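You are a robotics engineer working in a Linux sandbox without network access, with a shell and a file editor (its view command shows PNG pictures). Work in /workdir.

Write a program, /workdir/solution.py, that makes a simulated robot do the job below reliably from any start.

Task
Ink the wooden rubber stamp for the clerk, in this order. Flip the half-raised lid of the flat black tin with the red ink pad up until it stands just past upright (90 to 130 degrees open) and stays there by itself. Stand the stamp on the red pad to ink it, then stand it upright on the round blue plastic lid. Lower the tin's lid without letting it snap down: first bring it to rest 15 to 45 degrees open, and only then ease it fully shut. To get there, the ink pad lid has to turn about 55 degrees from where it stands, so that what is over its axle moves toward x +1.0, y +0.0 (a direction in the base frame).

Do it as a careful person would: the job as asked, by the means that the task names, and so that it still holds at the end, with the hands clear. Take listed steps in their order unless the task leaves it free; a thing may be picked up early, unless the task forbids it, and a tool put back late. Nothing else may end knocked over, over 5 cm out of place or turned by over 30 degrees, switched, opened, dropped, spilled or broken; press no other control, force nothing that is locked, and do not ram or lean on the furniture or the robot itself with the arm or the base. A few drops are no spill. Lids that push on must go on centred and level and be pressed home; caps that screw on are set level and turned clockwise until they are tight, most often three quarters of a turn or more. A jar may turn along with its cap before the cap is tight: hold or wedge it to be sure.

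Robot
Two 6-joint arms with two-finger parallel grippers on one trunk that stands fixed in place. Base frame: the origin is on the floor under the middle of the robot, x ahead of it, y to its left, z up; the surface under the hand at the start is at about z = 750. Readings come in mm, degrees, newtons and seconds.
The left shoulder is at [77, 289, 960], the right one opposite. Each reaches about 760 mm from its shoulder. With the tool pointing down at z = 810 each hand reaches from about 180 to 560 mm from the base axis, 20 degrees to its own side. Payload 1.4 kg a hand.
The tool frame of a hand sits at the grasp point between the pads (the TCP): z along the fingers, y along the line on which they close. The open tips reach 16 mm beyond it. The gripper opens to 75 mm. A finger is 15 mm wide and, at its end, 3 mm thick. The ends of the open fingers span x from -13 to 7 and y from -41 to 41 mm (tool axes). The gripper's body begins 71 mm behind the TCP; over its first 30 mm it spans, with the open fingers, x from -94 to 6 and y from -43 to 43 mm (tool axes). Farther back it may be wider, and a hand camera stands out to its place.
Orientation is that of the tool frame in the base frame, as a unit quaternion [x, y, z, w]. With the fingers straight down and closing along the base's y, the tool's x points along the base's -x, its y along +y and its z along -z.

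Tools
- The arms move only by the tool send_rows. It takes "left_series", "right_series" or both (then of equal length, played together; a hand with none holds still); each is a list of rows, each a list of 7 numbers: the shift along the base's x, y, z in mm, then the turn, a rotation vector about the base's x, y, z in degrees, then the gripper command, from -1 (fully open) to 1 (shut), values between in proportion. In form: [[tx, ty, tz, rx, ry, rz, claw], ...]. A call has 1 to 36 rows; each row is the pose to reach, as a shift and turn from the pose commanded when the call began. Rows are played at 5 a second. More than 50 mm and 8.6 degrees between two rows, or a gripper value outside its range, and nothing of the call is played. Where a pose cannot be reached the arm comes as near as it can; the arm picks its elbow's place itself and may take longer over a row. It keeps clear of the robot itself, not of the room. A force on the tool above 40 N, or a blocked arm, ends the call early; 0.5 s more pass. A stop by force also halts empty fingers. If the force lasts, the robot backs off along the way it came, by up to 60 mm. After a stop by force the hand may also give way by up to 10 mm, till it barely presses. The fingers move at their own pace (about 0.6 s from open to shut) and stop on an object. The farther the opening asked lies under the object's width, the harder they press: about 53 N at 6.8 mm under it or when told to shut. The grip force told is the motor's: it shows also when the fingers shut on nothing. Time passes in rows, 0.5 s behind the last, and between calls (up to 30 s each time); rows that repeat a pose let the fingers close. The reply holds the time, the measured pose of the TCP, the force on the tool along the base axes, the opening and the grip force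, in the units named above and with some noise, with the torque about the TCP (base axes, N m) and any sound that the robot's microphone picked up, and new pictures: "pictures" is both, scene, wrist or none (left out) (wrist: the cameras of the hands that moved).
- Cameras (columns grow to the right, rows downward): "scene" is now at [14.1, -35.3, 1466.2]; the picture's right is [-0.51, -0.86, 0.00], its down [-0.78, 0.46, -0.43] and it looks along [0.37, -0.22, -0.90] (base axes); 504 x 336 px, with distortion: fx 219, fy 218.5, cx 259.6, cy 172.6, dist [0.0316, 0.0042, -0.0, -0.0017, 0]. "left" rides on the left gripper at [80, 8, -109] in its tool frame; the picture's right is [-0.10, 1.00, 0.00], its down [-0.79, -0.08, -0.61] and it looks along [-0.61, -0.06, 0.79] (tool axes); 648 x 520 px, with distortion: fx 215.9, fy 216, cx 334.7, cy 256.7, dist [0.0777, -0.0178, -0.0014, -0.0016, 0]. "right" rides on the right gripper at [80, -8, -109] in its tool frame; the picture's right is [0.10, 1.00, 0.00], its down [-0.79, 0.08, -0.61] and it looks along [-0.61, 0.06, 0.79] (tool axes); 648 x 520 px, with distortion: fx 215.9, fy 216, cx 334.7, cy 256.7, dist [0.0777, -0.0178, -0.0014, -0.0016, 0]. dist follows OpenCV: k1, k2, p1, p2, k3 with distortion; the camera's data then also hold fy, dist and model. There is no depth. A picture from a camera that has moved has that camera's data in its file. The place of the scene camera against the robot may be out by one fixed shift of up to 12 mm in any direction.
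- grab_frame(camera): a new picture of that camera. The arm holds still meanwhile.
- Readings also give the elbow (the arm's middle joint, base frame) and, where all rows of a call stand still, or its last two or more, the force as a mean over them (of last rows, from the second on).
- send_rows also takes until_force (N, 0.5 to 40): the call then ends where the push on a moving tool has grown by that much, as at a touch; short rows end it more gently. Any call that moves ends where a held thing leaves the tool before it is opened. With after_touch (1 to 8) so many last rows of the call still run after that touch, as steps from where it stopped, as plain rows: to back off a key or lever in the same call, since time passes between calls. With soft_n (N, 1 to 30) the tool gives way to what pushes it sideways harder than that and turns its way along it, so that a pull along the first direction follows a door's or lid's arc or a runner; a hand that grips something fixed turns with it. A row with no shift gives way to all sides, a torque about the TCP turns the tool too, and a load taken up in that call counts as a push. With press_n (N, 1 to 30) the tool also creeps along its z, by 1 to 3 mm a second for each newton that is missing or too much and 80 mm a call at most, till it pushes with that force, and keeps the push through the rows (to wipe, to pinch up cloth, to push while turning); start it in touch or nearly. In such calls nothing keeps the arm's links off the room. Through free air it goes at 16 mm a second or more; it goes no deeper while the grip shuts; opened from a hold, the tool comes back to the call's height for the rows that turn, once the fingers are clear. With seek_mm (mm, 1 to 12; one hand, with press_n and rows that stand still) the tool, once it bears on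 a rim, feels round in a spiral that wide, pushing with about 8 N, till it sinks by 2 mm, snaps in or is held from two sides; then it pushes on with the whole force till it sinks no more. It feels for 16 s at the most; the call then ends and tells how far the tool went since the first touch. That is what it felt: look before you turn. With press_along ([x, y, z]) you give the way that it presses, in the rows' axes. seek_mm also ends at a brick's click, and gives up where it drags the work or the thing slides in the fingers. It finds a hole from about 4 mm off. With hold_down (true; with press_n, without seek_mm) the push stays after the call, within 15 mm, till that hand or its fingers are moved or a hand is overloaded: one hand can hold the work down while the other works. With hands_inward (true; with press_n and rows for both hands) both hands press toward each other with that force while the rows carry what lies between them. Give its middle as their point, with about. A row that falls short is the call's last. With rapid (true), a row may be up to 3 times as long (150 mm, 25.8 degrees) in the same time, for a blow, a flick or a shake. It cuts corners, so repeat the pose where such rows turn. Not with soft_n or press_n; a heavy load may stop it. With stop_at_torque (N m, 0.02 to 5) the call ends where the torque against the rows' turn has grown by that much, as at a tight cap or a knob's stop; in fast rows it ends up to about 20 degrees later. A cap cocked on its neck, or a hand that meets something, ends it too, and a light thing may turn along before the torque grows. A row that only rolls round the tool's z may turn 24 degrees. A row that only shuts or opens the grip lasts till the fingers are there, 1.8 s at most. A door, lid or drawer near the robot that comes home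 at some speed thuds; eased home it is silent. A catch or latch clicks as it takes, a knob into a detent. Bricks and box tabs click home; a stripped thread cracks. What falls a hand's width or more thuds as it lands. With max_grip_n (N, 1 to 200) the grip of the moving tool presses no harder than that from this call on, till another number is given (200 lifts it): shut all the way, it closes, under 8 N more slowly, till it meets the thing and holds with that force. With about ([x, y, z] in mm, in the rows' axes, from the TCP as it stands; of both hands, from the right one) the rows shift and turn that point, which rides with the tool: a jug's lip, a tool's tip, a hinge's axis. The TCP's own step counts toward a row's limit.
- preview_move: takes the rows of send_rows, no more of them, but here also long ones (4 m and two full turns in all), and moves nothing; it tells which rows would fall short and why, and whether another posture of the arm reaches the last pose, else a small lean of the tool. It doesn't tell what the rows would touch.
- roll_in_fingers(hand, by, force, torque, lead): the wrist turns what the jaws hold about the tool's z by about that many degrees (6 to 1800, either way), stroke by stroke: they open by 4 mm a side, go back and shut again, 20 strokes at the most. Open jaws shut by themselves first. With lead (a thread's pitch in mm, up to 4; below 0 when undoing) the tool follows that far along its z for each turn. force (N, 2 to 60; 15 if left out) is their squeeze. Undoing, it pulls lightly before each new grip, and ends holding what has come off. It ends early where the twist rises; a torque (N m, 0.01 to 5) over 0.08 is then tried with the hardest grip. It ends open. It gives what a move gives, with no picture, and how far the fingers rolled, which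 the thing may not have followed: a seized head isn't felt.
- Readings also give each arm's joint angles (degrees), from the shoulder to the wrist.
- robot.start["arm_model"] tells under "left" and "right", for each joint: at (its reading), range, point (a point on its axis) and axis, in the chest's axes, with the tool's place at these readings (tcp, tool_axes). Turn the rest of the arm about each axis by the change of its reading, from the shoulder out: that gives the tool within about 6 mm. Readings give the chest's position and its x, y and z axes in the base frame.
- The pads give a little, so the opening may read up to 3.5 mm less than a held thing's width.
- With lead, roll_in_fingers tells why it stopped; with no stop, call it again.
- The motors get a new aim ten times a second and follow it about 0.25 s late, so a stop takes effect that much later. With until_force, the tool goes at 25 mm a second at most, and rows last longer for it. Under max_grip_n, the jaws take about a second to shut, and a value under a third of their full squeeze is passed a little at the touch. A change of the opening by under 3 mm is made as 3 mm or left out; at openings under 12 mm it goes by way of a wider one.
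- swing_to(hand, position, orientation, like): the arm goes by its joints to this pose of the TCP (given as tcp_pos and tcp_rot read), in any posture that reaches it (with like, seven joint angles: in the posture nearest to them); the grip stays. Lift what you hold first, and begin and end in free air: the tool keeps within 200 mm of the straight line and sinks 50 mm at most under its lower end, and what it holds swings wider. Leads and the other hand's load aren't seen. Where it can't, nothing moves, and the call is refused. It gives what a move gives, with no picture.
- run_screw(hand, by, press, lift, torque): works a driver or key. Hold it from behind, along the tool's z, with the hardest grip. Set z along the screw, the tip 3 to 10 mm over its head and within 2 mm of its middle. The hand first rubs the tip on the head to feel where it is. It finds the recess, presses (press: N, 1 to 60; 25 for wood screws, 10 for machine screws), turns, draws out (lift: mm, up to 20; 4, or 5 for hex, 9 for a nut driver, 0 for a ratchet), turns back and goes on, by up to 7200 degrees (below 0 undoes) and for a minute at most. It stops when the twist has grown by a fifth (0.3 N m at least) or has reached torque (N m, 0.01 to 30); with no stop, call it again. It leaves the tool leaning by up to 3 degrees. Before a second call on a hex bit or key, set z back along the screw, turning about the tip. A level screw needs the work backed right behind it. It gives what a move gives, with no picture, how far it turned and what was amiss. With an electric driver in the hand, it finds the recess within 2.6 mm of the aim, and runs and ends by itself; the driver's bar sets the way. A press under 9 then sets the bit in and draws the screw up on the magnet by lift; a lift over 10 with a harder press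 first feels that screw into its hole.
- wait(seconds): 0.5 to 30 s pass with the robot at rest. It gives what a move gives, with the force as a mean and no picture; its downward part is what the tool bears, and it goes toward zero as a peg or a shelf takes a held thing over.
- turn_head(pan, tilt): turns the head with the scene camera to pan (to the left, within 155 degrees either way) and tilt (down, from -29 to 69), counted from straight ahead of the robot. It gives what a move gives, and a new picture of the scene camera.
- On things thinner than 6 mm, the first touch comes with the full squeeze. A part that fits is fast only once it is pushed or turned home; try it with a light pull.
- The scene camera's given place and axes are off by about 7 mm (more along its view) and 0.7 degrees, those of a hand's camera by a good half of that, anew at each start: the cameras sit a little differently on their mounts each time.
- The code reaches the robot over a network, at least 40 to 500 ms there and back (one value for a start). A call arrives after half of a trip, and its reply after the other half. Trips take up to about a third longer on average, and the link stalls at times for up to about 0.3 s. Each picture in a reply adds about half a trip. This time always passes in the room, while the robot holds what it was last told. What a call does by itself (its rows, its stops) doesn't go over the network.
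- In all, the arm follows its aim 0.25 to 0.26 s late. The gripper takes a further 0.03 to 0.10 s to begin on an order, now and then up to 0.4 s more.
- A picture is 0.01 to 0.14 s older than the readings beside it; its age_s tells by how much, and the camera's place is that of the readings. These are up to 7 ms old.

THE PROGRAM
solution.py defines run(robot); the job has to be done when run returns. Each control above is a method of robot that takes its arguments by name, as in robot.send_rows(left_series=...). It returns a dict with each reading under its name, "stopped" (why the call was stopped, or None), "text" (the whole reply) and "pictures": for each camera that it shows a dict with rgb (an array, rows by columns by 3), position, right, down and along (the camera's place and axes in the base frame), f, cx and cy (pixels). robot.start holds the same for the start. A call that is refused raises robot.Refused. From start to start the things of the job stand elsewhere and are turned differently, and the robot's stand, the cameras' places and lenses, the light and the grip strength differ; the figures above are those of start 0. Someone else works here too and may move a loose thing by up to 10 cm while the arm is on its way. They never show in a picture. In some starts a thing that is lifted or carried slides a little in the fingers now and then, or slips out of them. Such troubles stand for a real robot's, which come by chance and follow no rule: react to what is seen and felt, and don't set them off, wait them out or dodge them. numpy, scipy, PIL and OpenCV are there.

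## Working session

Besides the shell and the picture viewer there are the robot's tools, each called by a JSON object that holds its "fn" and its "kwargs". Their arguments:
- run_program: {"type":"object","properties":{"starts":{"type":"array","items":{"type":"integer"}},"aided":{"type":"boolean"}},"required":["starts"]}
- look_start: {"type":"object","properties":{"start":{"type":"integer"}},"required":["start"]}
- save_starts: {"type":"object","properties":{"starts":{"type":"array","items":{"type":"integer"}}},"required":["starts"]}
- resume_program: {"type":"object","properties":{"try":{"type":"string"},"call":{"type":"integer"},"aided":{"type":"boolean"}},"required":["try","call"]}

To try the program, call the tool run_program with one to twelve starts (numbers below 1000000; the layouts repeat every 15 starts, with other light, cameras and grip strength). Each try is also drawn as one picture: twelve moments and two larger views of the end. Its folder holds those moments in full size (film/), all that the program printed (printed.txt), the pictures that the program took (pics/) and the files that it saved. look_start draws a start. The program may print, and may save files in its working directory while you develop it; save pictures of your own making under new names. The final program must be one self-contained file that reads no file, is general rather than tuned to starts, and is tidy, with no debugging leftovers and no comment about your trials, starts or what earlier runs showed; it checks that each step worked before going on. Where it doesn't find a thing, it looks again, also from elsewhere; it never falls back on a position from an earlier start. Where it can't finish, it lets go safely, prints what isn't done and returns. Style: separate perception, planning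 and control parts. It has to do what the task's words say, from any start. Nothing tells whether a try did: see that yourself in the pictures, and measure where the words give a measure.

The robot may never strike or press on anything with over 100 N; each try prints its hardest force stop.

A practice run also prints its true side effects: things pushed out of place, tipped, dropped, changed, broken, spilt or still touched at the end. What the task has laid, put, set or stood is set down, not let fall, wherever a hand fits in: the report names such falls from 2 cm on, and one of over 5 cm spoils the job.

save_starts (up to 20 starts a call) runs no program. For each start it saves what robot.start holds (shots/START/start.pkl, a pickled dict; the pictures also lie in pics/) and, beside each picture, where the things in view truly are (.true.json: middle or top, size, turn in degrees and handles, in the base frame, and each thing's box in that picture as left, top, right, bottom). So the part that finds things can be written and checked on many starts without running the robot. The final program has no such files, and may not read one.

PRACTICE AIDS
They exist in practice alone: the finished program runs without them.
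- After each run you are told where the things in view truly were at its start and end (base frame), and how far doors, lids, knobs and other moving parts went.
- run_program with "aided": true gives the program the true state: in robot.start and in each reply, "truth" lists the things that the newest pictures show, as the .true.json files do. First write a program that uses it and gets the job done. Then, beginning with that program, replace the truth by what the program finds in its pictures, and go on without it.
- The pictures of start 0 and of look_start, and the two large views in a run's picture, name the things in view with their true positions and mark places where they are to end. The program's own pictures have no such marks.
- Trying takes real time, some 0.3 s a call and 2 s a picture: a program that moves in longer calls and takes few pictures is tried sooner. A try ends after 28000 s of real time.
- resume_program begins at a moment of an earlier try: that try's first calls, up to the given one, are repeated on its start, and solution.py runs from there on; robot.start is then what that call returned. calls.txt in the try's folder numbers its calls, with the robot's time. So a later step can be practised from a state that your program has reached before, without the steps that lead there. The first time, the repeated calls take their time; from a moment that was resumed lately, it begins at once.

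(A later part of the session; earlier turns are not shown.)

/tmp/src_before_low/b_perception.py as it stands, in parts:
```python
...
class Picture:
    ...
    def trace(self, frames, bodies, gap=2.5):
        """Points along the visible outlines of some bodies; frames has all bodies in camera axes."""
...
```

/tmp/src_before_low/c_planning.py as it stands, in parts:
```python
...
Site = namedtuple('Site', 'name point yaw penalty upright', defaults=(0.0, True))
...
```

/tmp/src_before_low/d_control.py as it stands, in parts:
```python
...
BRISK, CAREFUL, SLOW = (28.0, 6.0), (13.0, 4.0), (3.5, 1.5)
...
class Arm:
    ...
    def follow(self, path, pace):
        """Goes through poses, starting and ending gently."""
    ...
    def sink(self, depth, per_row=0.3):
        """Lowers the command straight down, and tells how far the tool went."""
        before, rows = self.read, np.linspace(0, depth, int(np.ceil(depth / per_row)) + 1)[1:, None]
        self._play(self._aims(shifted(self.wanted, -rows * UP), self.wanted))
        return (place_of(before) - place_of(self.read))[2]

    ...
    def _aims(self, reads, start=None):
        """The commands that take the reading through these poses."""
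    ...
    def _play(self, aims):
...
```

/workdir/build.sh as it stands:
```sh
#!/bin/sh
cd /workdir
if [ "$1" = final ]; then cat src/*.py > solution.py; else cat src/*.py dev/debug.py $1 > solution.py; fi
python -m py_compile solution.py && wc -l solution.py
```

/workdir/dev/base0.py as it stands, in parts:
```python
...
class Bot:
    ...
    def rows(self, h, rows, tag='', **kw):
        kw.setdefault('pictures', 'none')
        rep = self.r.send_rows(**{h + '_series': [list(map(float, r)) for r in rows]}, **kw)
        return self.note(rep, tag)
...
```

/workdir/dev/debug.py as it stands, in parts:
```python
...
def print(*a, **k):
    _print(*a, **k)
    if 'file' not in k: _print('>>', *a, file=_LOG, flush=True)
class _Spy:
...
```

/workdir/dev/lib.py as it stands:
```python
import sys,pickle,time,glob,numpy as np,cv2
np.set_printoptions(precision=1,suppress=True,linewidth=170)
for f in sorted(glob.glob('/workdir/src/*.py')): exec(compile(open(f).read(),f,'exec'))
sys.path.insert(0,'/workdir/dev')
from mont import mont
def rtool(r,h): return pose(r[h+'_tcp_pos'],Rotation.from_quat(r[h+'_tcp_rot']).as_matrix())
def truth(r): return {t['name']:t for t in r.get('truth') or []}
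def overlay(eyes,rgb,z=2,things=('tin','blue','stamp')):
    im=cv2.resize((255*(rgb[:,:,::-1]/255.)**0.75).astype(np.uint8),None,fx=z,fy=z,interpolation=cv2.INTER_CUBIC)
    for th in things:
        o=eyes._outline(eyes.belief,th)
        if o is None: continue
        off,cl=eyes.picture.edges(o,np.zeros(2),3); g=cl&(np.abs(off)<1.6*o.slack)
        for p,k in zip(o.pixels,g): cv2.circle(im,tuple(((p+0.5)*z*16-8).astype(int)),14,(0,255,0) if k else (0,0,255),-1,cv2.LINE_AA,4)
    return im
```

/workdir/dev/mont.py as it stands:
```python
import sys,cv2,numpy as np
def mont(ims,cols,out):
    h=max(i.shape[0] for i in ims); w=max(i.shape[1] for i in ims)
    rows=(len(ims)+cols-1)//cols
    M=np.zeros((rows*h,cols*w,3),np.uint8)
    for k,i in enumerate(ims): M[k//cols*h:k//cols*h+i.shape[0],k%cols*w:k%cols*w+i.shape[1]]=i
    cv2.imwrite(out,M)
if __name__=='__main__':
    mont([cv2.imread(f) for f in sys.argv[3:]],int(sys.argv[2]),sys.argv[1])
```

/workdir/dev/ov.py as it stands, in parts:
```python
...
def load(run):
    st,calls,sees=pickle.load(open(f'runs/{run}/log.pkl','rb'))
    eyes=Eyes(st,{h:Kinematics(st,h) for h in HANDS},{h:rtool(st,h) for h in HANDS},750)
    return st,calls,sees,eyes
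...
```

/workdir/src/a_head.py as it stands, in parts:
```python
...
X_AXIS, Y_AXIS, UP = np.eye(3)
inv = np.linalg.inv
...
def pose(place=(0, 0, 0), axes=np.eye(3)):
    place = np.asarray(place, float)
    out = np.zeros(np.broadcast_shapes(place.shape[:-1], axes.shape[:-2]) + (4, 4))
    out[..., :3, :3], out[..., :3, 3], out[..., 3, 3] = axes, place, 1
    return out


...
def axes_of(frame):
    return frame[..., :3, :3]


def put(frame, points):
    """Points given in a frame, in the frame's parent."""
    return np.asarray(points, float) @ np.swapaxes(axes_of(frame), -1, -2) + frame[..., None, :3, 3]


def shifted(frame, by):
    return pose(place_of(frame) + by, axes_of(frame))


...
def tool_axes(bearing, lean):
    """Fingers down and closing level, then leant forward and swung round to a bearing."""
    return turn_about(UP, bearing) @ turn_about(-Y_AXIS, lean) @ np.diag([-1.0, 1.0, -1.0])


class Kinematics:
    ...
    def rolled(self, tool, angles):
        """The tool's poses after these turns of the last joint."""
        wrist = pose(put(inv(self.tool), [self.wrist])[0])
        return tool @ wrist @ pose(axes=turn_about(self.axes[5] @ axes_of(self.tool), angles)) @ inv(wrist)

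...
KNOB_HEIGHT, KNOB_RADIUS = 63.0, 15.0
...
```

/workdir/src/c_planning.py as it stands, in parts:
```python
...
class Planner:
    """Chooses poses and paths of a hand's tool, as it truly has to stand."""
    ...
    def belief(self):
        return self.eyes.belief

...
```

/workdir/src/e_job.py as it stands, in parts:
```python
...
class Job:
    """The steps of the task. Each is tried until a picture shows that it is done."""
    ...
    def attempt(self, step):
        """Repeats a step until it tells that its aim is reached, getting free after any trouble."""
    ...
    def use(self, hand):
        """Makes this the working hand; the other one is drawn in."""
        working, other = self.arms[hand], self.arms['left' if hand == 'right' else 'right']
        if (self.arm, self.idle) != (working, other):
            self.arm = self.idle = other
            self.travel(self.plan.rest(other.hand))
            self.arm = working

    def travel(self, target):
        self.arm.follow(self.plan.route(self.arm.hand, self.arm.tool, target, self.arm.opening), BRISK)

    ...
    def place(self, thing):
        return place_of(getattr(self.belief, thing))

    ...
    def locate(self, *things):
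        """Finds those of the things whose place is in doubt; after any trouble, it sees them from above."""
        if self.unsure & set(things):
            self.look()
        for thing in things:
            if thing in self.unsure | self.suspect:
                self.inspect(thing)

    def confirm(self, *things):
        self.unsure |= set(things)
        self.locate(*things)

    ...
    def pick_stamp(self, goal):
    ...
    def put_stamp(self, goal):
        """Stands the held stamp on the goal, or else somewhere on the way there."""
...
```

```bash
cd /workdir; cat > dev/sab5.py <<'EOF'

# set-up: stand the stamp right behind the tin, then do the job; pushes are forced off-centre
def run(robot):
    spy = _Spy(robot); _SPY.append(spy)
    try:
        job = Job(spy); job.attempt(job.survey)
        rng = np.random.default_rng(int(abs(robot.start['left_tcp_pos'][0]) * 10))
        rel = (rng.uniform(68, 85), rng.uniform(-40, 0), 0)
        spot = Site('table', put(job.belief.tin, [rel])[0] + KNOB_HEIGHT * UP, job.belief['tin'][2] + 90)
        keep = Planner.choices; Planner.choices = lambda s, goal, fallen: iter([[spot]])
        def setup():
            job.locate('tin', 'stamp')
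            if not job.belief.holder: job.pick_stamp('aside')
            job.put_stamp('aside'); job.confirm('stamp'); return True
        print('setup', job.attempt(setup), put(inv(job.belief.tin), [job.place('stamp')]), job.belief['tin'])
        Planner.choices = keep
        bars = Planner.lid_bars_stamp
        def b2(s, angle):
            out = bars(s, angle); print('bars', out); return out
        Planner.lid_bars_stamp = b2
        push = Planner.push
        def p2(s, end):
            out = push(s, end)
            return out._replace(aside=35 if out.hand == 'left' else -35) if end else out
        Planner.push = p2
        job.run()
    except Exception:
        print(_tb.format_exc())
    finally:
        _pickle.dump((robot.start, _CALLS, [(n, h, o, b.__dict__) for n, h, o, b in _SEES]), open('log.pkl', 'wb'))
EOF
./build.sh dev/sab5.py
```

```text
1775 solution.py
```

{"fn": "run_program", "kwargs": {"starts": [69,63,65,72], "aided": true}}

```text
start 69: the program ran to its end; ended at 365 s after 173 calls; force stops 0; side effects: none; picture: runs/031_start69/film.png
truly, at the start (base frame, mm): ink pad lid middle [491.0, 150.0, 796.0], turned to 54.9 degrees (shut 0.0, open 180.0); rubber stamp middle [562.0, 66.0, 789.0], turned -101.0 degrees; ink pad middle [470.0, 150.0, 757.0], turned -90.0 degrees; tub lid middle [400.0, -50.0, 755.0], turned -90.0 degrees; stiff large envelope middle [572.0, 400.0, 820.0], turned -82.0 degrees; stiff large envelope middle [574.0, 400.0, 821.0], turned -82.0 degrees; stiff large envelope middle [573.0, 405.0, 824.0], turned -82.0 degrees; large envelope middle [573.0, 407.0, 826.0], its own corners [[405.0, 484.0, 826.0], [439.0, 278.0, 826.0], [741.0, 329.0, 826.0], [706.0, 535.0, 826.0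]], 100% lying open; stiff large envelope middle [571.0, 406.0, 823.0], turned -82.0 degrees; stiff large envelope middle [570.0, 404.0, 819.0], turned -82.0 degrees; stiff large envelope middle [571.0, 402.0, 817.0], turned -82.0 degrees; stiff large envelope middle [571.0, 402.0, 816.0], turned -82.0 degrees; large envelope middle [579.0, 405.0, 827.0], its own corners [[411.0, 483.0, 829.0], [446.0, 277.0, 827.0], [747.0, 327.0, 829.0], [713.0, 533.0, 826.0]], 100% lying open; stiff large envelope middle [571.0, 406.0, 815.0], turned -82.0 degrees; stiff large envelope middle [571.0, 406.0, 813.0], turned -82.0 degrees; stiff large envelope middle [567.0, 413.0, 809.0], turned -82.0 degrees
truly, at the end (base frame, mm): ink pad lid middle [471.0, 150.0, 769.0], turned to -0.0 degrees (shut 0.0, open 180.0); rubber stamp middle [397.0, -50.0, 800.0], turned -117.0 degrees; ink pad middle [471.0, 150.0, 757.0], turned -91.0 degrees; tub lid middle [400.0, -50.0, 755.0], turned -90.0 degrees; stiff large envelope middle [571.0, 406.0, 823.0], turned -82.0 degrees; large envelope middle [573.0, 407.0, 826.0], its own corners [[405.0, 484.0, 826.0], [439.0, 278.0, 826.0], [741.0, 329.0, 826.0], [706.0, 535.0, 826.0]], 100% lying open; stiff large envelope middle [573.0, 405.0, 824.0], turned -82.0 degrees; stiff large envelope middle [570.0, 404.0, 819.0], turned -82.0 degrees; stiff large envelope middle [572.0, 400.0, 820.0], turned -82.0 degrees; stiff large envelope middle [574.0, 400.0, 821.0], turned -82.0 degrees; stiff large envelope middle [571.0, 402.0, 817.0], turned -82.0 degrees; stiff large envelope middle [571.0, 402.0, 816.0], turned -82.0 degrees; stiff large envelope middle [571.0, 406.0, 815.0], turned -82.0 degrees; stiff large envelope middle [571.0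, 406.0, 813.0], turned -82.0 degrees; stiff large envelope middle [567.0, 413.0, 809.0], turned -82.0 degrees; stiff large envelope middle [566.0, 414.0, 808.0], turned -82.0 degrees
truly, parts that move: ink pad lid turns from 0 (shut) to 180 (open) degrees: 54.9 at the start, -0 to 106 on the way, -0 at the end; desk drawer slides from 0 (shut) to 320 (open) mm: 21 at the start, 21 to 21 on the way, 21 at the end
setup True [[82.4 -5.4 62.4]] [472.8 150.4   0.1  54.8]
bars True
bars False
Done.

start 63: the program ran to its end; ended at 366 s after 172 calls; force stops 0; side effects: none; picture: runs/031_start63/film.png
truly, at the start (base frame, mm): ink pad lid middle [441.0, 100.0, 796.0], turned to 54.9 degrees (shut 0.0, open 180.0); rubber stamp middle [460.0, -16.0, 789.0], turned 158.0 degrees; ink pad middle [420.0, 100.0, 757.0], turned -90.0 degrees; tub lid middle [350.0, -100.0, 755.0], turned -90.0 degrees; stiff large envelope middle [522.0, 351.0, 820.0], turned -82.0 degrees; stiff large envelope middle [524.0, 350.0, 821.0], turned -82.0 degrees; stiff large envelope middle [523.0, 355.0, 824.0], turned -82.0 degrees; large envelope middle [523.0, 357.0, 826.0], its own corners [[354.0, 434.0, 826.0], [389.0, 228.0, 826.0], [691.0, 279.0, 826.0], [656.0, 485.0, 826.0]], 100% lying open; stiff large envelope middle [521.0, 356.0, 823.0], turned -82.0 degrees; stiff large envelope middle [520.0, 354.0, 819.0], turned -82.0 degrees; stiff large envelope middle [521.0, 352.0, 817.0], turned -82.0 degrees; stiff large envelope middle [521.0, 352.0, 816.0], turned -82.0 degrees; large envelope middle [529.0, 355.0, 827.0], its own corners [[361.0, 433.0, 829.0], [396.0, 227.0, 827.0], [697.0, 277.0, 829.0], [663.0, 483.0, 826.0]], 100%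 lying open; stiff large envelope middle [521.0, 357.0, 815.0], turned -82.0 degrees; stiff large envelope middle [521.0, 356.0, 813.0], turned -82.0 degrees; stiff large envelope middle [517.0, 363.0, 809.0], turned -82.0 degrees
truly, at the end (base frame, mm): ink pad lid middle [421.0, 100.0, 769.0], turned to -0.0 degrees (shut 0.0, open 180.0); rubber stamp middle [348.0, -98.0, 800.0], turned -118.0 degrees; ink pad middle [421.0, 100.0, 757.0], turned -91.0 degrees; tub lid middle [350.0, -100.0, 755.0], turned -90.0 degrees; large envelope middle [523.0, 357.0, 826.0], its own corners [[354.0, 434.0, 826.0], [389.0, 228.0, 826.0], [691.0, 279.0, 826.0], [656.0, 485.0, 826.0]], 100% lying open; stiff large envelope middle [521.0, 356.0, 823.0], turned -82.0 degrees; stiff large envelope middle [523.0, 355.0, 824.0], turned -82.0 degrees; stiff large envelope middle [520.0, 354.0, 819.0], turned -82.0 degrees; stiff large envelope middle [522.0, 351.0, 820.0], turned -82.0 degrees; stiff large envelope middle [524.0, 350.0, 821.0], turned -82.0 degrees; stiff large envelope middle [521.0, 352.0, 817.0], turned -82.0 degrees; stiff large envelope middle [521.0, 352.0, 816.0], turned -82.0 degrees; stiff large envelope middle [521.0, 357.0, 815.0], turned -82.0 degrees; large envelope middle [529.0, 355.0, 827.0], its own corners [[361.0, 433.0, 829.0], [396.0, 227.0, 827.0], [697.0, 277.0, 829.0], [663.0, 483.0, 826.0]], 100% lying open; stiff large envelope middle [517.0, 363.0, 809.0], turned -82.0 degrees; stiff large envelope middle [521.0, 356.0, 813.0], turned -82.0 degrees
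truly, parts that move: ink pad lid turns from 0 (shut) to 180 (open) degrees: 54.9 at the start, -0 to 105.8 on the way, -0 at the end; desk drawer slides from 0 (shut) to 320 (open) mm: 21 at the start, 21 to 21 on the way, 21 at the end
setup True [[ 75.5 -14.9  62.9]] [419.6  98.5  -0.1  56.1]
bars True
bars False
Done.

start 65: the program ran to its end; ended at 308 s after 169 calls; force stops 0; side effects: none; picture: runs/031_start65/film.png
truly, at the start (base frame, mm): ink pad lid middle [541.0, 150.0, 796.0], turned to 54.9 degrees (shut 0.0, open 180.0); rubber stamp middle [611.0, 83.0, 789.0], turned 110.0 degrees; ink pad middle [520.0, 150.0, 757.0], turned -90.0 degrees; tub lid middle [450.0, -50.0, 755.0], turned -90.0 degrees; stiff large envelope middle [622.0, 400.0, 820.0], turned -82.0 degrees; stiff large envelope middle [624.0, 400.0, 821.0], turned -82.0 degrees; stiff large envelope middle [623.0, 405.0, 824.0], turned -82.0 degrees; stiff large envelope middle [621.0, 406.0, 823.0], turned -82.0 degrees; stiff large envelope middle [620.0, 404.0, 819.0], turned -82.0 degrees; large envelope middle [623.0, 407.0, 826.0], its own corners [[455.0, 484.0, 826.0], [489.0, 278.0, 826.0], [791.0, 329.0, 826.0], [756.0, 535.0, 826.0]], 100% lying open; stiff large envelope middle [621.0, 402.0, 817.0], turned -82.0 degrees; stiff large envelope middle [621.0, 402.0, 816.0], turned -82.0 degrees; stiff large envelope middle [621.0, 406.0, 815.0], turned -82.0 degrees; stiff large envelope middle [621.0, 406.0, 813.0], turned -82.0 degrees; large envelope middle [629.0, 405.0, 827.0], its own corners [[461.0, 483.0, 829.0], [496.0, 277.0, 827.0], [797.0, 327.0, 829.0], [763.0, 533.0, 826.0]], 100% lying open; stiff large envelope middle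 [617.0, 413.0, 809.0], turned -82.0 degrees
truly, at the end (base frame, mm): ink pad lid middle [521.0, 150.0, 769.0], turned to -0.0 degrees (shut 0.0, open 180.0); rubber stamp middle [448.0, -50.0, 800.0], turned 68.0 degrees; ink pad middle [521.0, 150.0, 757.0], turned -91.0 degrees; tub lid middle [450.0, -50.0, 755.0], turned -90.0 degrees; stiff large envelope middle [621.0, 406.0, 823.0], turned -82.0 degrees; large envelope middle [623.0, 407.0, 826.0], its own corners [[455.0, 484.0, 826.0], [489.0, 278.0, 826.0], [791.0, 329.0, 826.0], [756.0, 535.0, 826.0]], 100% lying open; stiff large envelope middle [620.0, 404.0, 819.0], turned -82.0 degrees; stiff large envelope middle [623.0, 405.0, 824.0], turned -82.0 degrees; stiff large envelope middle [622.0, 400.0, 820.0], turned -82.0 degrees; stiff large envelope middle [624.0, 400.0, 821.0], turned -82.0 degrees; stiff large envelope middle [621.0, 402.0, 817.0], turned -82.0 degrees; stiff large envelope middle [621.0, 402.0, 816.0], turned -82.0 degrees; stiff large envelope middle [621.0, 406.0, 815.0], turned -82.0 degrees; stiff large envelope middle [617.0, 413.0, 809.0], turned -82.0 degrees; stiff large envelope middle [621.0, 406.0, 813.0], turned -82.0 degrees; stiff large envelope middle [616.0, 414.0, 808.0], turned -82.0 degrees
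truly, parts that move: ink pad lid turns from 0 (shut) to 180 (open) degrees: 54.9 at the start, -0 to 105.5 on the way, -0 at the end; desk drawer slides from 0 (shut) to 320 (open) mm: 21 at the start, 21 to 21 on the way, 21 at the end
setup True [[ 78.2 -28.5  62. ]] [514.  152.3  -1.2  55.9]
bars True
bars False
Done.

start 72: the program ran to its end; ended at 364 s after 187 calls; force stops 0; side effects: none; picture: runs/031_start72/film.png
truly, at the start (base frame, mm): ink pad lid middle [491.0, 50.0, 796.0], turned to 54.9 degrees (shut 0.0, open 180.0); rubber stamp middle [564.0, -101.0, 789.0], turned -119.0 degrees; ink pad middle [470.0, 50.0, 757.0], turned -90.0 degrees; tub lid middle [400.0, -150.0, 755.0], turned -90.0 degrees; stiff large envelope middle [572.0, 300.0, 820.0], turned -82.0 degrees; stiff large envelope middle [574.0, 300.0, 821.0], turned -82.0 degrees; stiff large envelope middle [570.0, 304.0, 819.0], turned -82.0 degrees; stiff large envelope middle [573.0, 305.0, 824.0], turned -82.0 degrees; stiff large envelope middle [571.0, 306.0, 823.0], turned -82.0 degrees; large envelope middle [573.0, 307.0, 826.0], its own corners [[405.0, 384.0, 826.0], [439.0, 178.0, 826.0], [741.0, 229.0, 826.0], [706.0, 435.0, 826.0]], 100% lying open; stiff large envelope middle [571.0, 302.0, 816.0], turned -82.0 degrees; stiff large envelope middle [571.0, 306.0, 815.0], turned -82.0 degrees; stiff large envelope middle [571.0, 306.0, 813.0], turned -82.0 degrees; large envelope middle [579.0, 305.0, 827.0], its own corners [[411.0, 383.0, 829.0], [446.0, 177.0, 827.0], [747.0, 227.0, 829.0], [713.0, 433.0, 826.0]], 100% lying open; stiff large envelope middle [567.0, 313.0, 809.0], turned -82.0 degrees; stiff large envelope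 middle [566.0, 314.0, 808.0], turned -82.0 degrees
truly, at the end (base frame, mm): ink pad lid middle [470.0, 50.0, 769.0], turned to -0.0 degrees (shut 0.0, open 180.0); rubber stamp middle [398.0, -152.0, 800.0], turned -96.0 degrees; ink pad middle [470.0, 50.0, 757.0], turned -90.0 degrees; tub lid middle [400.0, -150.0, 755.0], turned -90.0 degrees; large envelope middle [573.0, 307.0, 826.0], its own corners [[405.0, 384.0, 826.0], [439.0, 178.0, 826.0], [741.0, 229.0, 826.0], [706.0, 435.0, 826.0]], 100% lying open; stiff large envelope middle [571.0, 306.0, 823.0], turned -82.0 degrees; stiff large envelope middle [573.0, 305.0, 824.0], turned -82.0 degrees; stiff large envelope middle [570.0, 304.0, 819.0], turned -82.0 degrees; stiff large envelope middle [572.0, 300.0, 820.0], turned -82.0 degrees; stiff large envelope middle [567.0, 313.0, 809.0], turned -82.0 degrees; stiff large envelope middle [574.0, 300.0, 821.0], turned -82.0 degrees; stiff large envelope middle [571.0, 302.0, 817.0], turned -82.0 degrees; stiff large envelope middle [566.0, 314.0, 808.0], turned -82.0 degrees; stiff large envelope middle [568.0, 314.0, 811.0], turned -82.0 degrees; stiff large envelope middle [571.0, 302.0, 816.0], turned -82.0 degrees; stiff large envelope middle [571.0, 306.0, 815.0], turned -82.0 degrees
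truly, parts that move: ink pad lid turns from 0 (shut) to 180 (open) degrees: 54.9 at the start, -0 to 104.7 on the way, -0 at the end; desk drawer slides from 0 (shut) to 320 (open) mm: 21 at the start, 21 to 21 on the way, 21 at the end
setup True [[83.1 -7.8 63. ]] [467.7  52.6  -0.3  55.8]
bars True
bars False
Done.
```

```bash
cd /workdir; for r in runs/031_*; do echo $r; grep '!!' $r/trace.txt | sed 's/^ *//' | cut -c1-200 | grep -iv "^!! [0-9]* wait" | head -5; grep -o "'ink pad l': [-0-9.]*" $r/trace.txt | awk '{print $4}' | uniq | tr '\n' ' '; echo; grep PEEK $r/trace.txt | tr '\n' ' '; echo; grep "PUSH\|GRASP" $r/trace.txt | tr '\n' ';'; echo; done; grep -il "thud" runs/0[12]*/trace.txt runs/03*/trace.txt; grep -h -i "thud" runs/0[12]*/trace.txt | cut -c1-200 | head -20
```

```text
runs/031_start63
!! 159 send_rows ['heard: thud']
54.9 105.6 105.7 105.8 35.0 -0.0 
PEEK before 20.0 3.0 PEEK after  -0.0 
GRASP 2.0s left b-100 l30 56;GRASP 3.6s left b-30 l25 56;GRASP 1.9s right b40 l25 56;PUSH 0.1s (105,) left b0 l50;GRASP 1.8s left b-20 l25 56;GRASP 1.8s left b-30 l20 56;PUSH 0.1s (31,) left b0 l15;PUSH 0.1s (0,) left b0 l30;
runs/031_start65
54.9 105.4 105.5 33.0 -0.0 
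PEEK before 26.5 5.5 PEEK after  -0.0 
GRASP 1.6s left b10 l40 56;GRASP 3.0s left b-10 l35 56;GRASP 1.9s left b-20 l35 56;PUSH 0.1s (105,) left b0 l45;GRASP 2.0s left b-20 l35 56;GRASP 1.7s left b-20 l25 56;PUSH 0.0s (31,) left b0 l30;PUSH 0.1s (0,) left b0 l30;
runs/031_start69
54.9 105.9 106.0 32.7 -0.0 
PEEK before -25.0 4.5 PEEK after  -0.0 
GRASP 1.7s left b-20 l25 56;GRASP 3.3s left b-10 l30 56;GRASP 1.9s left b-20 l25 56;PUSH 0.1s (105,) left b0 l45;GRASP 1.9s left b-20 l25 56;GRASP 1.8s left b-20 l20 56;PUSH 0.1s (31,) left b0 l20;PUSH 0.1s (0,) left b0 l30;
runs/031_start72
54.9 104.6 104.7 28.1 -0.0 
PEEK before 22.0 4.7 PEEK after  -0.0 
GRASP 1.7s right b20 l40 56;GRASP 3.7s right b50 l35 56;GRASP 1.9s right b30 l25 56;PUSH 0.1s (105,) left b0 l45;GRASP 1.8s right b20 l25 56;GRASP 1.8s right b30 l25 56;PUSH 0.1s (31,) left b-10 l30;PUSH 0.1s (0,) left b0 l30;
runs/012_start3/trace.txt
runs/015_start12/trace.txt
runs/018_start25/trace.txt
runs/018_start29/trace.txt
runs/019_start30/trace.txt
runs/019_start31/trace.txt
runs/019_start32/trace.txt
runs/019_start34/trace.txt
runs/019_start35/trace.txt
runs/031_start63/trace.txt
   !! 11 send_rows ['heard: thud']
   !! 83 send_rows ['heard: thud']
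   !! 111 send_rows ['heard: thud']
   !! 119 send_rows ['heard: thud']
   !! 80 send_rows ['heard: thud']
   !! 83 send_rows ['heard: thud']
   !! 91 send_rows ['heard: thud']
   !! 84 send_rows ['heard: thud']
   !! 83 send_rows ['heard: thud']
```

```bash
cd /workdir; grep -v "TRUE" runs/031_start63/trace.txt | awk '/PUSH.*\(0,\)/{p=1} p' | cut -c1-210 | head -24; cat > /tmp/q6.py <<'EOF'
exec(open('/workdir/dev/lib.py').read())
import os
run,a,b=sys.argv[1],int(sys.argv[2]),int(sys.argv[3])
L=pickle.load(open(f'runs/{run}/log.pkl','rb'))
for i,(n,kw,r) in enumerate(L[1],1):
    if a<=i<=b:
        if n=='send_rows':
            h='left' if 'left_series' in kw else 'right'; rows=np.array(kw[h+'_series'])
            print(i,len(rows),np.round(rows[-1],1),r['time_s'],r[h+'_tcp_pos'],r[h+'_joint angles'],r[h+'_ft_force'],'THUD' if 'thud' in r['text'] else '')
        else: print(i,n,truth(r).get('ink pad lid',{}).get('now'))
EOF
python /tmp/q6.py 031_start63 152 166
```

```text
PUSH 0.1s (0,) left b0 l30
[152] 316s left grip [422.5 131.7 874.8] b-1 l15  fr [87 47 31] sag [ 10 -19  19] Fz 0.5 w 75.0
[153] 318s left follow [427.3  98.9 872.1] b-1 l30 miss [-0.4  0.1  0.2] fr [90 50 32] sag [  6 -15  18] Fz 0.0 w 75.0
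[154] SEE left 0.3s ['blue', 'tin'] ['0.93/338/4', '0.96/65/1', '-'] tab 749.4 tin [421.1  98.9  -0.7  35.2] +-0.2 blue [ 349.9 -101.8] stamp None [347.2 -99.4 824.3] yaw -117 tilt 0.5 
[155] 322s left follow [426.4  99.3 835. ] b-1 l30 miss [ 0.5 -0.4  2.2] fr [79 53 37] sag [ -8 -10  12] Fz 1.8 w 75.0
[156] SEE left 0.4s ['blue', 'tin'] ['0.82/332/3', '0.95/52/1', '-'] tab 749.3 tin [421.1  99.   -0.7  35.2] +-0.2 blue [ 349.8 -101.9] stamp None [347.2 -99.4 824.3] yaw -117 tilt 0.5 
[157] 327s left follow [401.4  98.9 792.1] b-1 l29 miss [0.4 0.4 1.7] fr [63 66 55] sag [-29  11 -11] Fz 1.3 w 75.0
PEEK before 20.0 3.0
   !! 159 send_rows ['heard: thud']
[160] 338s left roll [406.5  88.  794.1] b17 l30  fr [63 66 55] sag [-29  11 -11] Fz 1.5 w 75.0
PEEK after  -0.0
[163] 344s left touch_down [406.4  87.7 793.7] b16 l30  fr [63 66 55] sag [-29  11 -11] Fz 5.7 w 75.0
[164] 347s left follow [402.2  98.4 845.4] b-1 l30 miss [-0.4  0.9 -0.1] fr [67 59 53] sag [-34  20 -14] Fz -2.8 w 75.0
[165] SEE left 0.5s ['blue', 'stamp', 'tin'] ['0.98/182/1', '0.98/97/1', '1.00/38/1'] tab 749.4 tin [422.1  98.6  -0.7   1. ] +-0.6 blue [ 349.9 -101.8] stamp None [347.2 -99.4 824.4] yaw 63 tilt 0.5 
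[166] 353s left follow [250.1 319.4 999.5] b-25 l1 miss [ 0.1  0.5 -0.1] fr [49 46 38] sag [-10   3   5] Fz 2.3 w 75.0
[167] 357s right follow [ 344.8 -102.1  905.9] b35 l14 miss [-0.5  0.7  1.6] fr [50 40 31] sag [ 2  3 -4] Fz -1.9 w 75.0
[168] SEE right 0.3s ['blue', 'stamp', 'tin'] ['1.00/61/1', '1.00/128/3', '1.00/92/1'] tab 749.7 tin [421.9  98.7  -0.7  -1. ] +-1.5 blue [ 350.  -101.6] stamp None [347.3 -99.3 824.7] yaw 62 tilt 0.1 
[170] SEE right 0.3s ['blue', 'stamp', 'tin'] ['1.00/60/0', '0.99/129/0', '1.00/92/0'] tab 749.7 tin [421.8  98.7  -0.7  -0.9] +-1.4 blue [ 350.  -101.5] stamp None [347.3 -99.4 824.7] yaw 62 tilt 0.1 
>> Done.
[171] 362s left follow [249.5 319.8 999.1] b-25 l0 miss [0.7 0.1 0.6] fr [47 49 36] sag [-14  -1   3] Fz -1.9 w 75.0
[172] 366s right follow [ 250.1 -320.4  999.5] b25 l0 miss [0.1 0.3 0.3] fr [49 37 34] sag [ 5 -1  0] Fz 1.2 w 75.0
152 3 [-2.6 -0.5 -7.   0.3  0.6 -0.  -1. ] 316.1 [422.7, 131.8, 876.5] [25.3, 26.5, 0.0, 94.8, 44.1, 96.8, 22.4] [0.7, -0.4, 0.5] 
153 7 [  4.5 -34.4   4.   -0.6 -15.3   0.9  -1. ] 318.4 [427.4, 98.7, 874.6] [32.3, 21.0, 0.0, 106.3, 26.2, 106.0, 27.3] [5.4, -2.6, 0.0] 
154 grab_frame 35.0
155 7 [ -3.7  -0.2 -47.8   0.9   1.3  -0.2  -1. ] 321.6 [426.0, 97.1, 837.1] [32.7, 24.8, 0.0, 110.1, 18.7, 106.1, 27.4] [-0.4, 0.1, 1.8] 
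156 grab_frame 35.0
157 19 [-25.6   0.  -42.2  -0.3  -0.2  -0.2  -1. ] 327.3 [400.8, 96.0, 793.3] [34.8, 27.0, 0.0, 118.9, 8.4, 106.8, 29.4] [1.9, -0.4, 1.3] 
158 grab_frame 3.0
159 21 [ 3.  -9.2  4.3 -5.3 -0.2  8.5 -1. ] 333.0 [401.1, 89.2, 793.2] [34.8, 27.0, 0.0, 119.1, 8.1, 106.8, 39.0] [-2.6, 2.2, -0.4] THUD
160 21 [ 1.6 -7.6  0.9 -5.2 -0.   8.8 -1. ] 338.1 [405.8, 85.1, 795.2] [34.7, 27.0, 0.0, 118.8, 8.3, 108.0, 48.5] [-0.6, 0.2, 1.5] 
161 grab_frame -0.0
162 9 [-2.5  1.7 -7.1  0.3  0.4  0.  -1. ] 341.4 [405.6, 84.8, 794.9] [34.8, 27.0, 0.0, 119.0, 8.0, 108.1, 48.5] [-0.4, 0.9, 4.4] 
163 9 [-0.   0.  -2.5  0.  -0.  -0.  -1. ] 344.1 [405.7, 84.8, 794.8] [34.8, 27.0, 0.0, 119.0, 7.9, 108.1, 48.5] [-0.9, 0.1, 5.7] 
164 12 [  3.8  11.3  70.2   9.1  -1.6 -17.7  -1. ] 347.4 [401.6, 96.1, 846.6] [34.7, 19.7, 0.0, 115.0, 19.0, 106.7, 29.3] [0.8, -1.3, -2.8] 
165 grab_frame -0.0
166 17 [-155.3  225.6  144.3    8.8   29.7  -23.6   -1. ] 352.8 [249.1, 319.4, 999.5] [0.7, -10.3, 0.0, 109.4, 79.8, 91.0, -25.3] [3.3, -1.5, 2.3] 
```

```bash
cd /workdir; cat > /tmp/q7.py <<'EOF'
exec(open('/workdir/dev/lib.py').read())
import os,re
np.set_printoptions(precision=1,sign=' ')
for f in sorted(glob.glob('runs/*/log.pkl')):
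    d=os.path.dirname(f)
    if int(d[5:8])<18 or not os.path.exists(d+'/trace.txt'): continue
    t=open(d+'/trace.txt').read(); m=re.search(r'PEEK before (\S+) (\S+)',t); m2=re.search(r'\[(\d+)\] \S+ (\w+) roll',t)
    if not m2: continue
    L=pickle.load(open(f,'rb')); n=int(m2[1]); h=m2[2]; C=L[1]; i=n-1
    while C[i][0]=='send_rows' and abs(C[i][2][h+'_joint angles'][6]-[c for c in C[:i] if c[0]!='grab_frame'][-1][2][h+'_joint angles'][6])>2: i-=1
    q=lambda c: np.array(c[2][h+'_joint angles'])[[0,1,3,4,5,6]]
    prev=[c for c in C[:i+1] if c[0]!='grab_frame'][-1]; out=[]
    for c in C[i+1:n]:
        out.append(str(q(c)-q(prev))+('T' if 'thud' in c[2]['text'] else ' ')); prev=c
    print(d[5:],m and m.groups(),*out,'LATE' if any('thud' in c[2]['text'] for c in C[n:]) else '', 'EARLY' if any('thud' in c[2]['text'] for c in C[i-4:i+1]) else '')
EOF
python /tmp/q7.py
```

```text
018_start24 ('26.0', '4.4') [ 0.1  0.   0.2 -0.3  0.2 12.5]  [-0.2 -0.2  0.  -0.2  1.6 12.6]   
018_start25 ('-23.0', '4.9') [  0.    0.    0.   -0.2   0.1 -11.3]  [  0.1   0.    0.   -0.7  -0.3 -11.4]T  
018_start27 ('-17.5', '2.7') [-0.1 -0.1  0.1 -0.5 -0.1 -8.4]  [ 0.1  0.  -0.2 -0.8 -0.2 -8.9]   
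018_start28 ('-16.5', '3.0') [  0.1  -0.1  -0.1  -0.9  -0.2 -16.4]   
018_start29 ('-15.5', '3.8') [ -0.2   0.   -0.3   0.2  -0.1 -15.3]T  
018_start7 ('-19.5', '3.7') [ 0.   0.   0.1  0.  -0.1 -9.7]  [ 0.   0.  -0.2 -0.9 -0.2 -9.1]   
020_start36 ('-27.5', '5.2') [  0.   -0.1   0.    0.    0.  -13.6]  [  0.1   0.   -0.1  -0.8  -0.2 -13.4]   
020_start37 ('-18.0', '3.2') [ 0.   0.  -0.1 -0.2  0.  -8.6]  [ 0.1  0.  -0.1 -0.5 -0.1 -9.1]   
020_start38 ('-24.5', '4.0') [  0.    0.    0.2  -0.6   0.1 -12. ]  [  0.    0.   -0.4  -0.4  -0.1 -12. ]   
020_start39 ('-24.0', '4.2') [  0.1  -0.1   0.3  -0.6   0.3 -11.4]  [  0.    0.   -0.4  -0.5  -0.1 -12.1]   
020_start40 ('-21.0', '3.6') [ 0.2  0.   0.2 -0.6  0.2 -9.9]  [  0.1   0.   -0.3  -0.5  -0.3 -10.5]   
020_start41 ('-18.0', '3.0') [-0.2  0.   0.   0.  -0.1 -8.5]  [ 0.1  0.  -0.2 -0.6 -0.2 -8.9]   
020_start42 ('-20.5', '2.7') [  0.    0.   -0.1  -0.2   0.1 -10. ]  [ 0.1 -0.1 -0.1 -0.8 -0.1 -9.9]   
020_start43 ('12.5', '2.4') [ 0.   0.  -0.4  0.2  0.  12. ]   
021_start37 ('-27.0', '4.4') [  0.    0.    0.    0.1   0.  -13. ]  [  0.1  -0.1  -0.1  -1.2  -0.3 -13.7]   
021_start38 ('-15.0', '2.1') [  0.1   0.    0.   -1.   -0.4 -14.6]   
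021_start39 ('23.0', '3.8') [ 0.  -0.1  0.4 -0.5  0.1 10.9]  [-0.1  0.  -0.3  0.4  1.6 11.4]   
021_start42 ('-22.0', '3.8') [  0.   -0.1   0.2  -0.6   0.  -10.8]  [  0.    0.   -0.2  -0.8  -0.2 -11. ]   
022_start39 ('-25.0', '4.7') [ -0.1   0.    0.2  -0.5   0.3 -12.4]  [  0.1  -0.1  -0.2  -0.9  -0.3 -12.5]   
022_start44 ('-21.0', '3.7') [ 0.   0.  -0.3  0.5  0.1 -9.7]  [  0.    0.    0.   -0.5  -0.3 -10.7]   
022_start45 ('-17.5', '2.5') [ 0.  -0.1  0.1 -0.2  0.  -8.2]  [ 0.1  0.  -0.3 -0.5  0.1 -8.7]   
022_start46 ('-17.5', '3.2') [-0.2  0.   0.2 -0.4  0.  -8.6]  [ 0.2 -0.1 -0.1 -1.  -0.3 -8.6]   
022_start47 ('-23.5', '3.9') [  0.    0.    0.1   0.    0.  -11.3]  [  0.    0.   -0.3  -0.5  -0.6 -11.5]   
025_start49 ('25.0', '2.7') [-0.1  0.   0.2 -0.4  0.2 11.7]  [ 0.  -0.1 -0.2  0.2  0.9 12.7]   
031_start63 ('20.0', '3.0') [ 0.   0.   0.2 -0.3  0.   9.6]T [-0.1  0.  -0.3  0.2  1.2  9.5]   
031_start65 ('26.5', '5.5') [ 0.1  0.   0.  -0.1  0.  13.2]  [-0.1  0.   0.   0.   0.9 12.9]   
031_start69 ('-25.0', '4.5') [ -0.2  -0.1   0.2  -0.2   0.  -12.4]  [  0.4   0.   -0.3  -0.6  -0.5 -12.1]   
031_start72 ('22.0', '4.7') [ 0.   0.  -0.1  0.2  0.1 10.7]  [ 0.   0.  -0.1  0.1  0.7 10.9]   
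```

```bash
cd /workdir; ls dev; for r in runs/01[0-4]_*; do echo "== $r"; head -c 900 $r/printed.txt; grep -h '!!' $r/trace.txt 2>/dev/null | head -3; done; diff <(sed -n '/def ease_home/,/# The stamp/p' runs/019_start30/solution.py) <(sed -n '/def ease_home/,/# The stamp/p' solution.py); diff <(sed -n '/def roll(/,/def grip/p' runs/019_start30/solution.py) <(sed -n '/def roll(/,/def grip/p' solution.py)
```

```text
base0.py
debug.py
e1.py
e1v.py
e1w.py
e2.py
e2v.py
e3.py
err.py
err2.py
exp.py
exp_stretch.py
final_candidate_1.py
final_candidate_2.py
fing.pkl
fing.py
fing2.py
fing3.py
fk.py
held.py
lag.py
lib.py
mont.py
moves.py
ov.py
poses.pkl
rolls.py
rp.py
rp2.py
sab.py
sab2.py
sab3.py
sab4.py
sab5.py
shape.py
shape2.py
sheet.py
sub.py
summ.py
t1.py
t10.py
t11.py
t2.py
t3.py
t4.py
t5.py
t6.py
t7.py
t8.py
t9.py
tr.sh
vis0.py
x1.py
x2.py
x3.tmpl
yel.py
== runs/010_start3
[403.3, 97.0, 795.0] [6.0]
0 151.2 [402.2, 97.8, 794.0] 1.3 [4.9] 
1 152.8 [402.2, 97.4, 793.5] 1.6 [4.5] 
2 154.5 [401.6, 97.8, 792.0] 1.7 [3.1] 
3 156.1 [401.9, 97.7, 791.9] 2.2 [3.1] 
4 157.8 [401.8, 97.7, 791.8] 1.8 [3.0] 
5 159.4 [402.1, 97.3, 791.0] 1.5 [2.2] 
6 161.0 [401.9, 97.4, 790.4] 1.8 [1.5] 
7 162.7 [401.8, 97.5, 790.2] 1.9 [1.2] 
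8 164.3 [401.8, 97.9, 789.5] 1.9 [0.6] 
9 165.9 [402.0, 97.4, 789.3] 1.6 [0.4] 
10 167.6 [401.8, 97.2, 788.8] 1.9 [0.1] 
11 169.2 [401.8, 97.2, 788.7] 1.3 [0.0] 
12 170.8 [401.7, 97.1, 788.6] 3.0 [-0.0] 
13 172.4 [401.7, 97.1, 788.6] 2.0 [-0.0] 
14 174.1 [401.7, 97.1, 788.6] 3.1 [-0.0] 
15 175.7 [401.9, 97.3, 788.6] 2.2 [-0.0] 
16 177.3 [401.8, 97.2, 788.5] 3.5 [-0.0] 
17 179.0 [401.8, 97.1, 788.5] 3.4 [-0.0] 
18 180.6 [401.8, 97.1, 788.5] 3.0 [-0.0] 
19 182.2 [401.9, 97.3, 788.4] 4.2 [-0.0] 
20 183.8 [401.9, 97.2, 788.4] 4.1 [-0.0] 
21 185.5 [401== runs/011_start3
z 0.2
 dz [  0  -1   0   0 -18  -1   0  -1   0 -12   0  -1  -3   0  -1   0   1   0  -1   0   0  -8 -10   0  -5]
 dx [-1  0  1  0  0  1  0 -1  0 -4  0 -1 -1  0  0  0 -1  3  0  0  3  1  0  0 -3]
 dy [ 0  1 -8  1  1  3  0  0  0  4  0  0  0  0  0  0 -1 -2  0  0  1  1  1  1 -2]
slack
 dz [1 0 0 0 0 1 0 0 0 0 1 0 0 0]
 dx [-4  0  1  0  0  1  0  0  1  0  0  0  1  0]
 dy [ 0  0  0  0 -1  0  0  0  0  0 -1  0  0  0]
[[-3.51, -2.25, -5.5, -3.71, 1.46, -0.01], [-5.97, 1.29, 3.14, 2.12, 2.53, -0.77], [-0.0, -6.58, -3.88, 0.01, -0.09, -0.01]]
j4 0.1
 dz [ 5  1  0 -2 -6  0  0 10 -3 -3  0  0  3 -8  1  0  0  0  0  4  1 -1  1  0  3]
 dx [ 5 -2  2 23 -7 -1  0 21 -1 -3  3  0  5 16  3  0 -2  0  1 18  3  0  0 -1 25]
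 dy [  7  -4  -3  -3  -1  -2   0 -11   0  -8   7   0   0 -17   4   0  -4   0   1 -15   3   1  -1   0 -10]
j6 0.4
 dz [-1  1  0 -1  0  1  0  0  1 -2  0  2 -1  1  0]
 dx [-1 -1  0  3 -3  0  0  0 -2 == runs/012_start3
before -16.5 lid 1.6 [420.0, 100.0, 757.0] [395.9  98.2 789.1]
after roll (np.float64(-16.5),) lid -0.0 [420.0, 100.0, 757.0] [404.  106.1 794.3]
True
[161.9]
   !! 11 send_rows ['heard: thud']
== runs/013_start3
narrow 155.7 [396.3, 96.6, 791.3] 7.2 [1.5] 
rolled 158.0 [396.1, 102.7, 790.4] 7.2 [-0.0] 
opened 159.8 [399.8, 102.5, 793.5] 75.0 [-0.0] 
== runs/014_start3
rolled 153.7 [394.7, 103.6, 792.0] 7.2 -0.0 THUD
1,4c1,2
<     def ease_home(self, push, arc):
<         """Follows the arc until the lid is nearly shut, eases it home and feels that it is.
< 
<         The joints creep in jerks, so the last bit is done by opening the slanted fingers."""
---
>     def ease_home(self, arc):
>         """Follows the arc until the lid is nearly shut, rolls it home with one finger and feels that it is."""
6c4
<         self.arm.follow([*arc[place_of(arc)[:, 2] > shut + 7.5], shifted(arc[-1], 5.5 * UP)], SLOW)
---
>         self.arm.follow([*arc[place_of(arc)[:, 2] > shut + 8.5], shifted(arc[-1], 6.5 * UP)], SLOW)
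8c6
<             if place_of(self.arm.tool)[2] > shut + 4.8:
---
>             if place_of(self.arm.tool)[2] > shut + 5.9:
10c8
<         self.arm.spread(self.plan.easing(push, place_of(self.arm.tool)[2] - shut))
---
>         self.arm.roll(self.plan.easing(self.arm.hand, self.arm.tool))
0a1,7
>     def roll(self, angle, per_row=0.5):
>         """Turns the last joint alone, with the others slack: they would move the fingers in jerks."""
>         rolls = np.linspace(0, angle, int(abs(angle) / per_row) + 2)
>         self.way = 0.3 * self.way
>         self._play(self._aims(self.kinematics.rolled(self.wanted, rolls), self.wanted))
> 
>     def grip(self, opening):
```

```bash
cd /workdir; cat > dev/exp_slack.py <<'EOF'

def run(robot):
    start = robot.start
    job = Job(robot.__class__ and _Free(robot)); job.use('left'); arm = job.arm; k = arm.kinematics
    rng = np.random.default_rng(0); res = {}
    own = put(inv(k.tool), [k.wrist])[0]; ax = k.axes[5] @ axes_of(k.tool); P = own + ax * (14 - own[2]) / ax[2]
    z = lambda: put(arm.read, [P])[0, 2]
    for rep in range(7):
        end = pose((rng.uniform(400, 500), rng.uniform(50, 150), 875), tool_axes(rng.uniform(-10, 0), 30)); sign = (-1, 1)[rep % 2]; sinks = rep % 3
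        for name in ('0.3', '0', 'up.3', 'up.6'):
            job.travel(shifted(end, (25, 0, 80))); arm.follow([shifted(end, (25, 0, 42))], CAREFUL)
            arm.follow([shifted(end, (8, 0, 20)), end], SLOW)
            for _ in range(sinks): arm.sink(1.0)
            if name[0] == 'u': arm.way = -float(name[2:]) * np.array([0, 1, 1, 1, 0, 0.]); arm.wanted = arm.read
            else: arm.way = float(name) * arm.way
            zs = [z()]
            for part in range(6):
                arm._play(arm._aims(k.rolled(arm.wanted, np.linspace(0, 3.5 * sign, 8)[1:]), arm.wanted)); zs.append(z())
            res.setdefault(name, []).append(np.diff(zs))
    for name, v in res.items():
        v = np.array(v); print(name, 'down after first', np.minimum(v[:, 1:] + 0.1, 0).sum().round(1), 'net', v.sum(1).round(1)); print((v * 10).round().astype(int).tolist())
class _Free(_Spy):
    def __getattr__(s, name):
        f = getattr(s._r, name)
        def call(**kw):
            r = f(**kw)
            if 'left_tcp_pos' in r: s.last = r
            return r
        return call
EOF
./build.sh dev/exp_slack.py
```

```text
1774 solution.py
```

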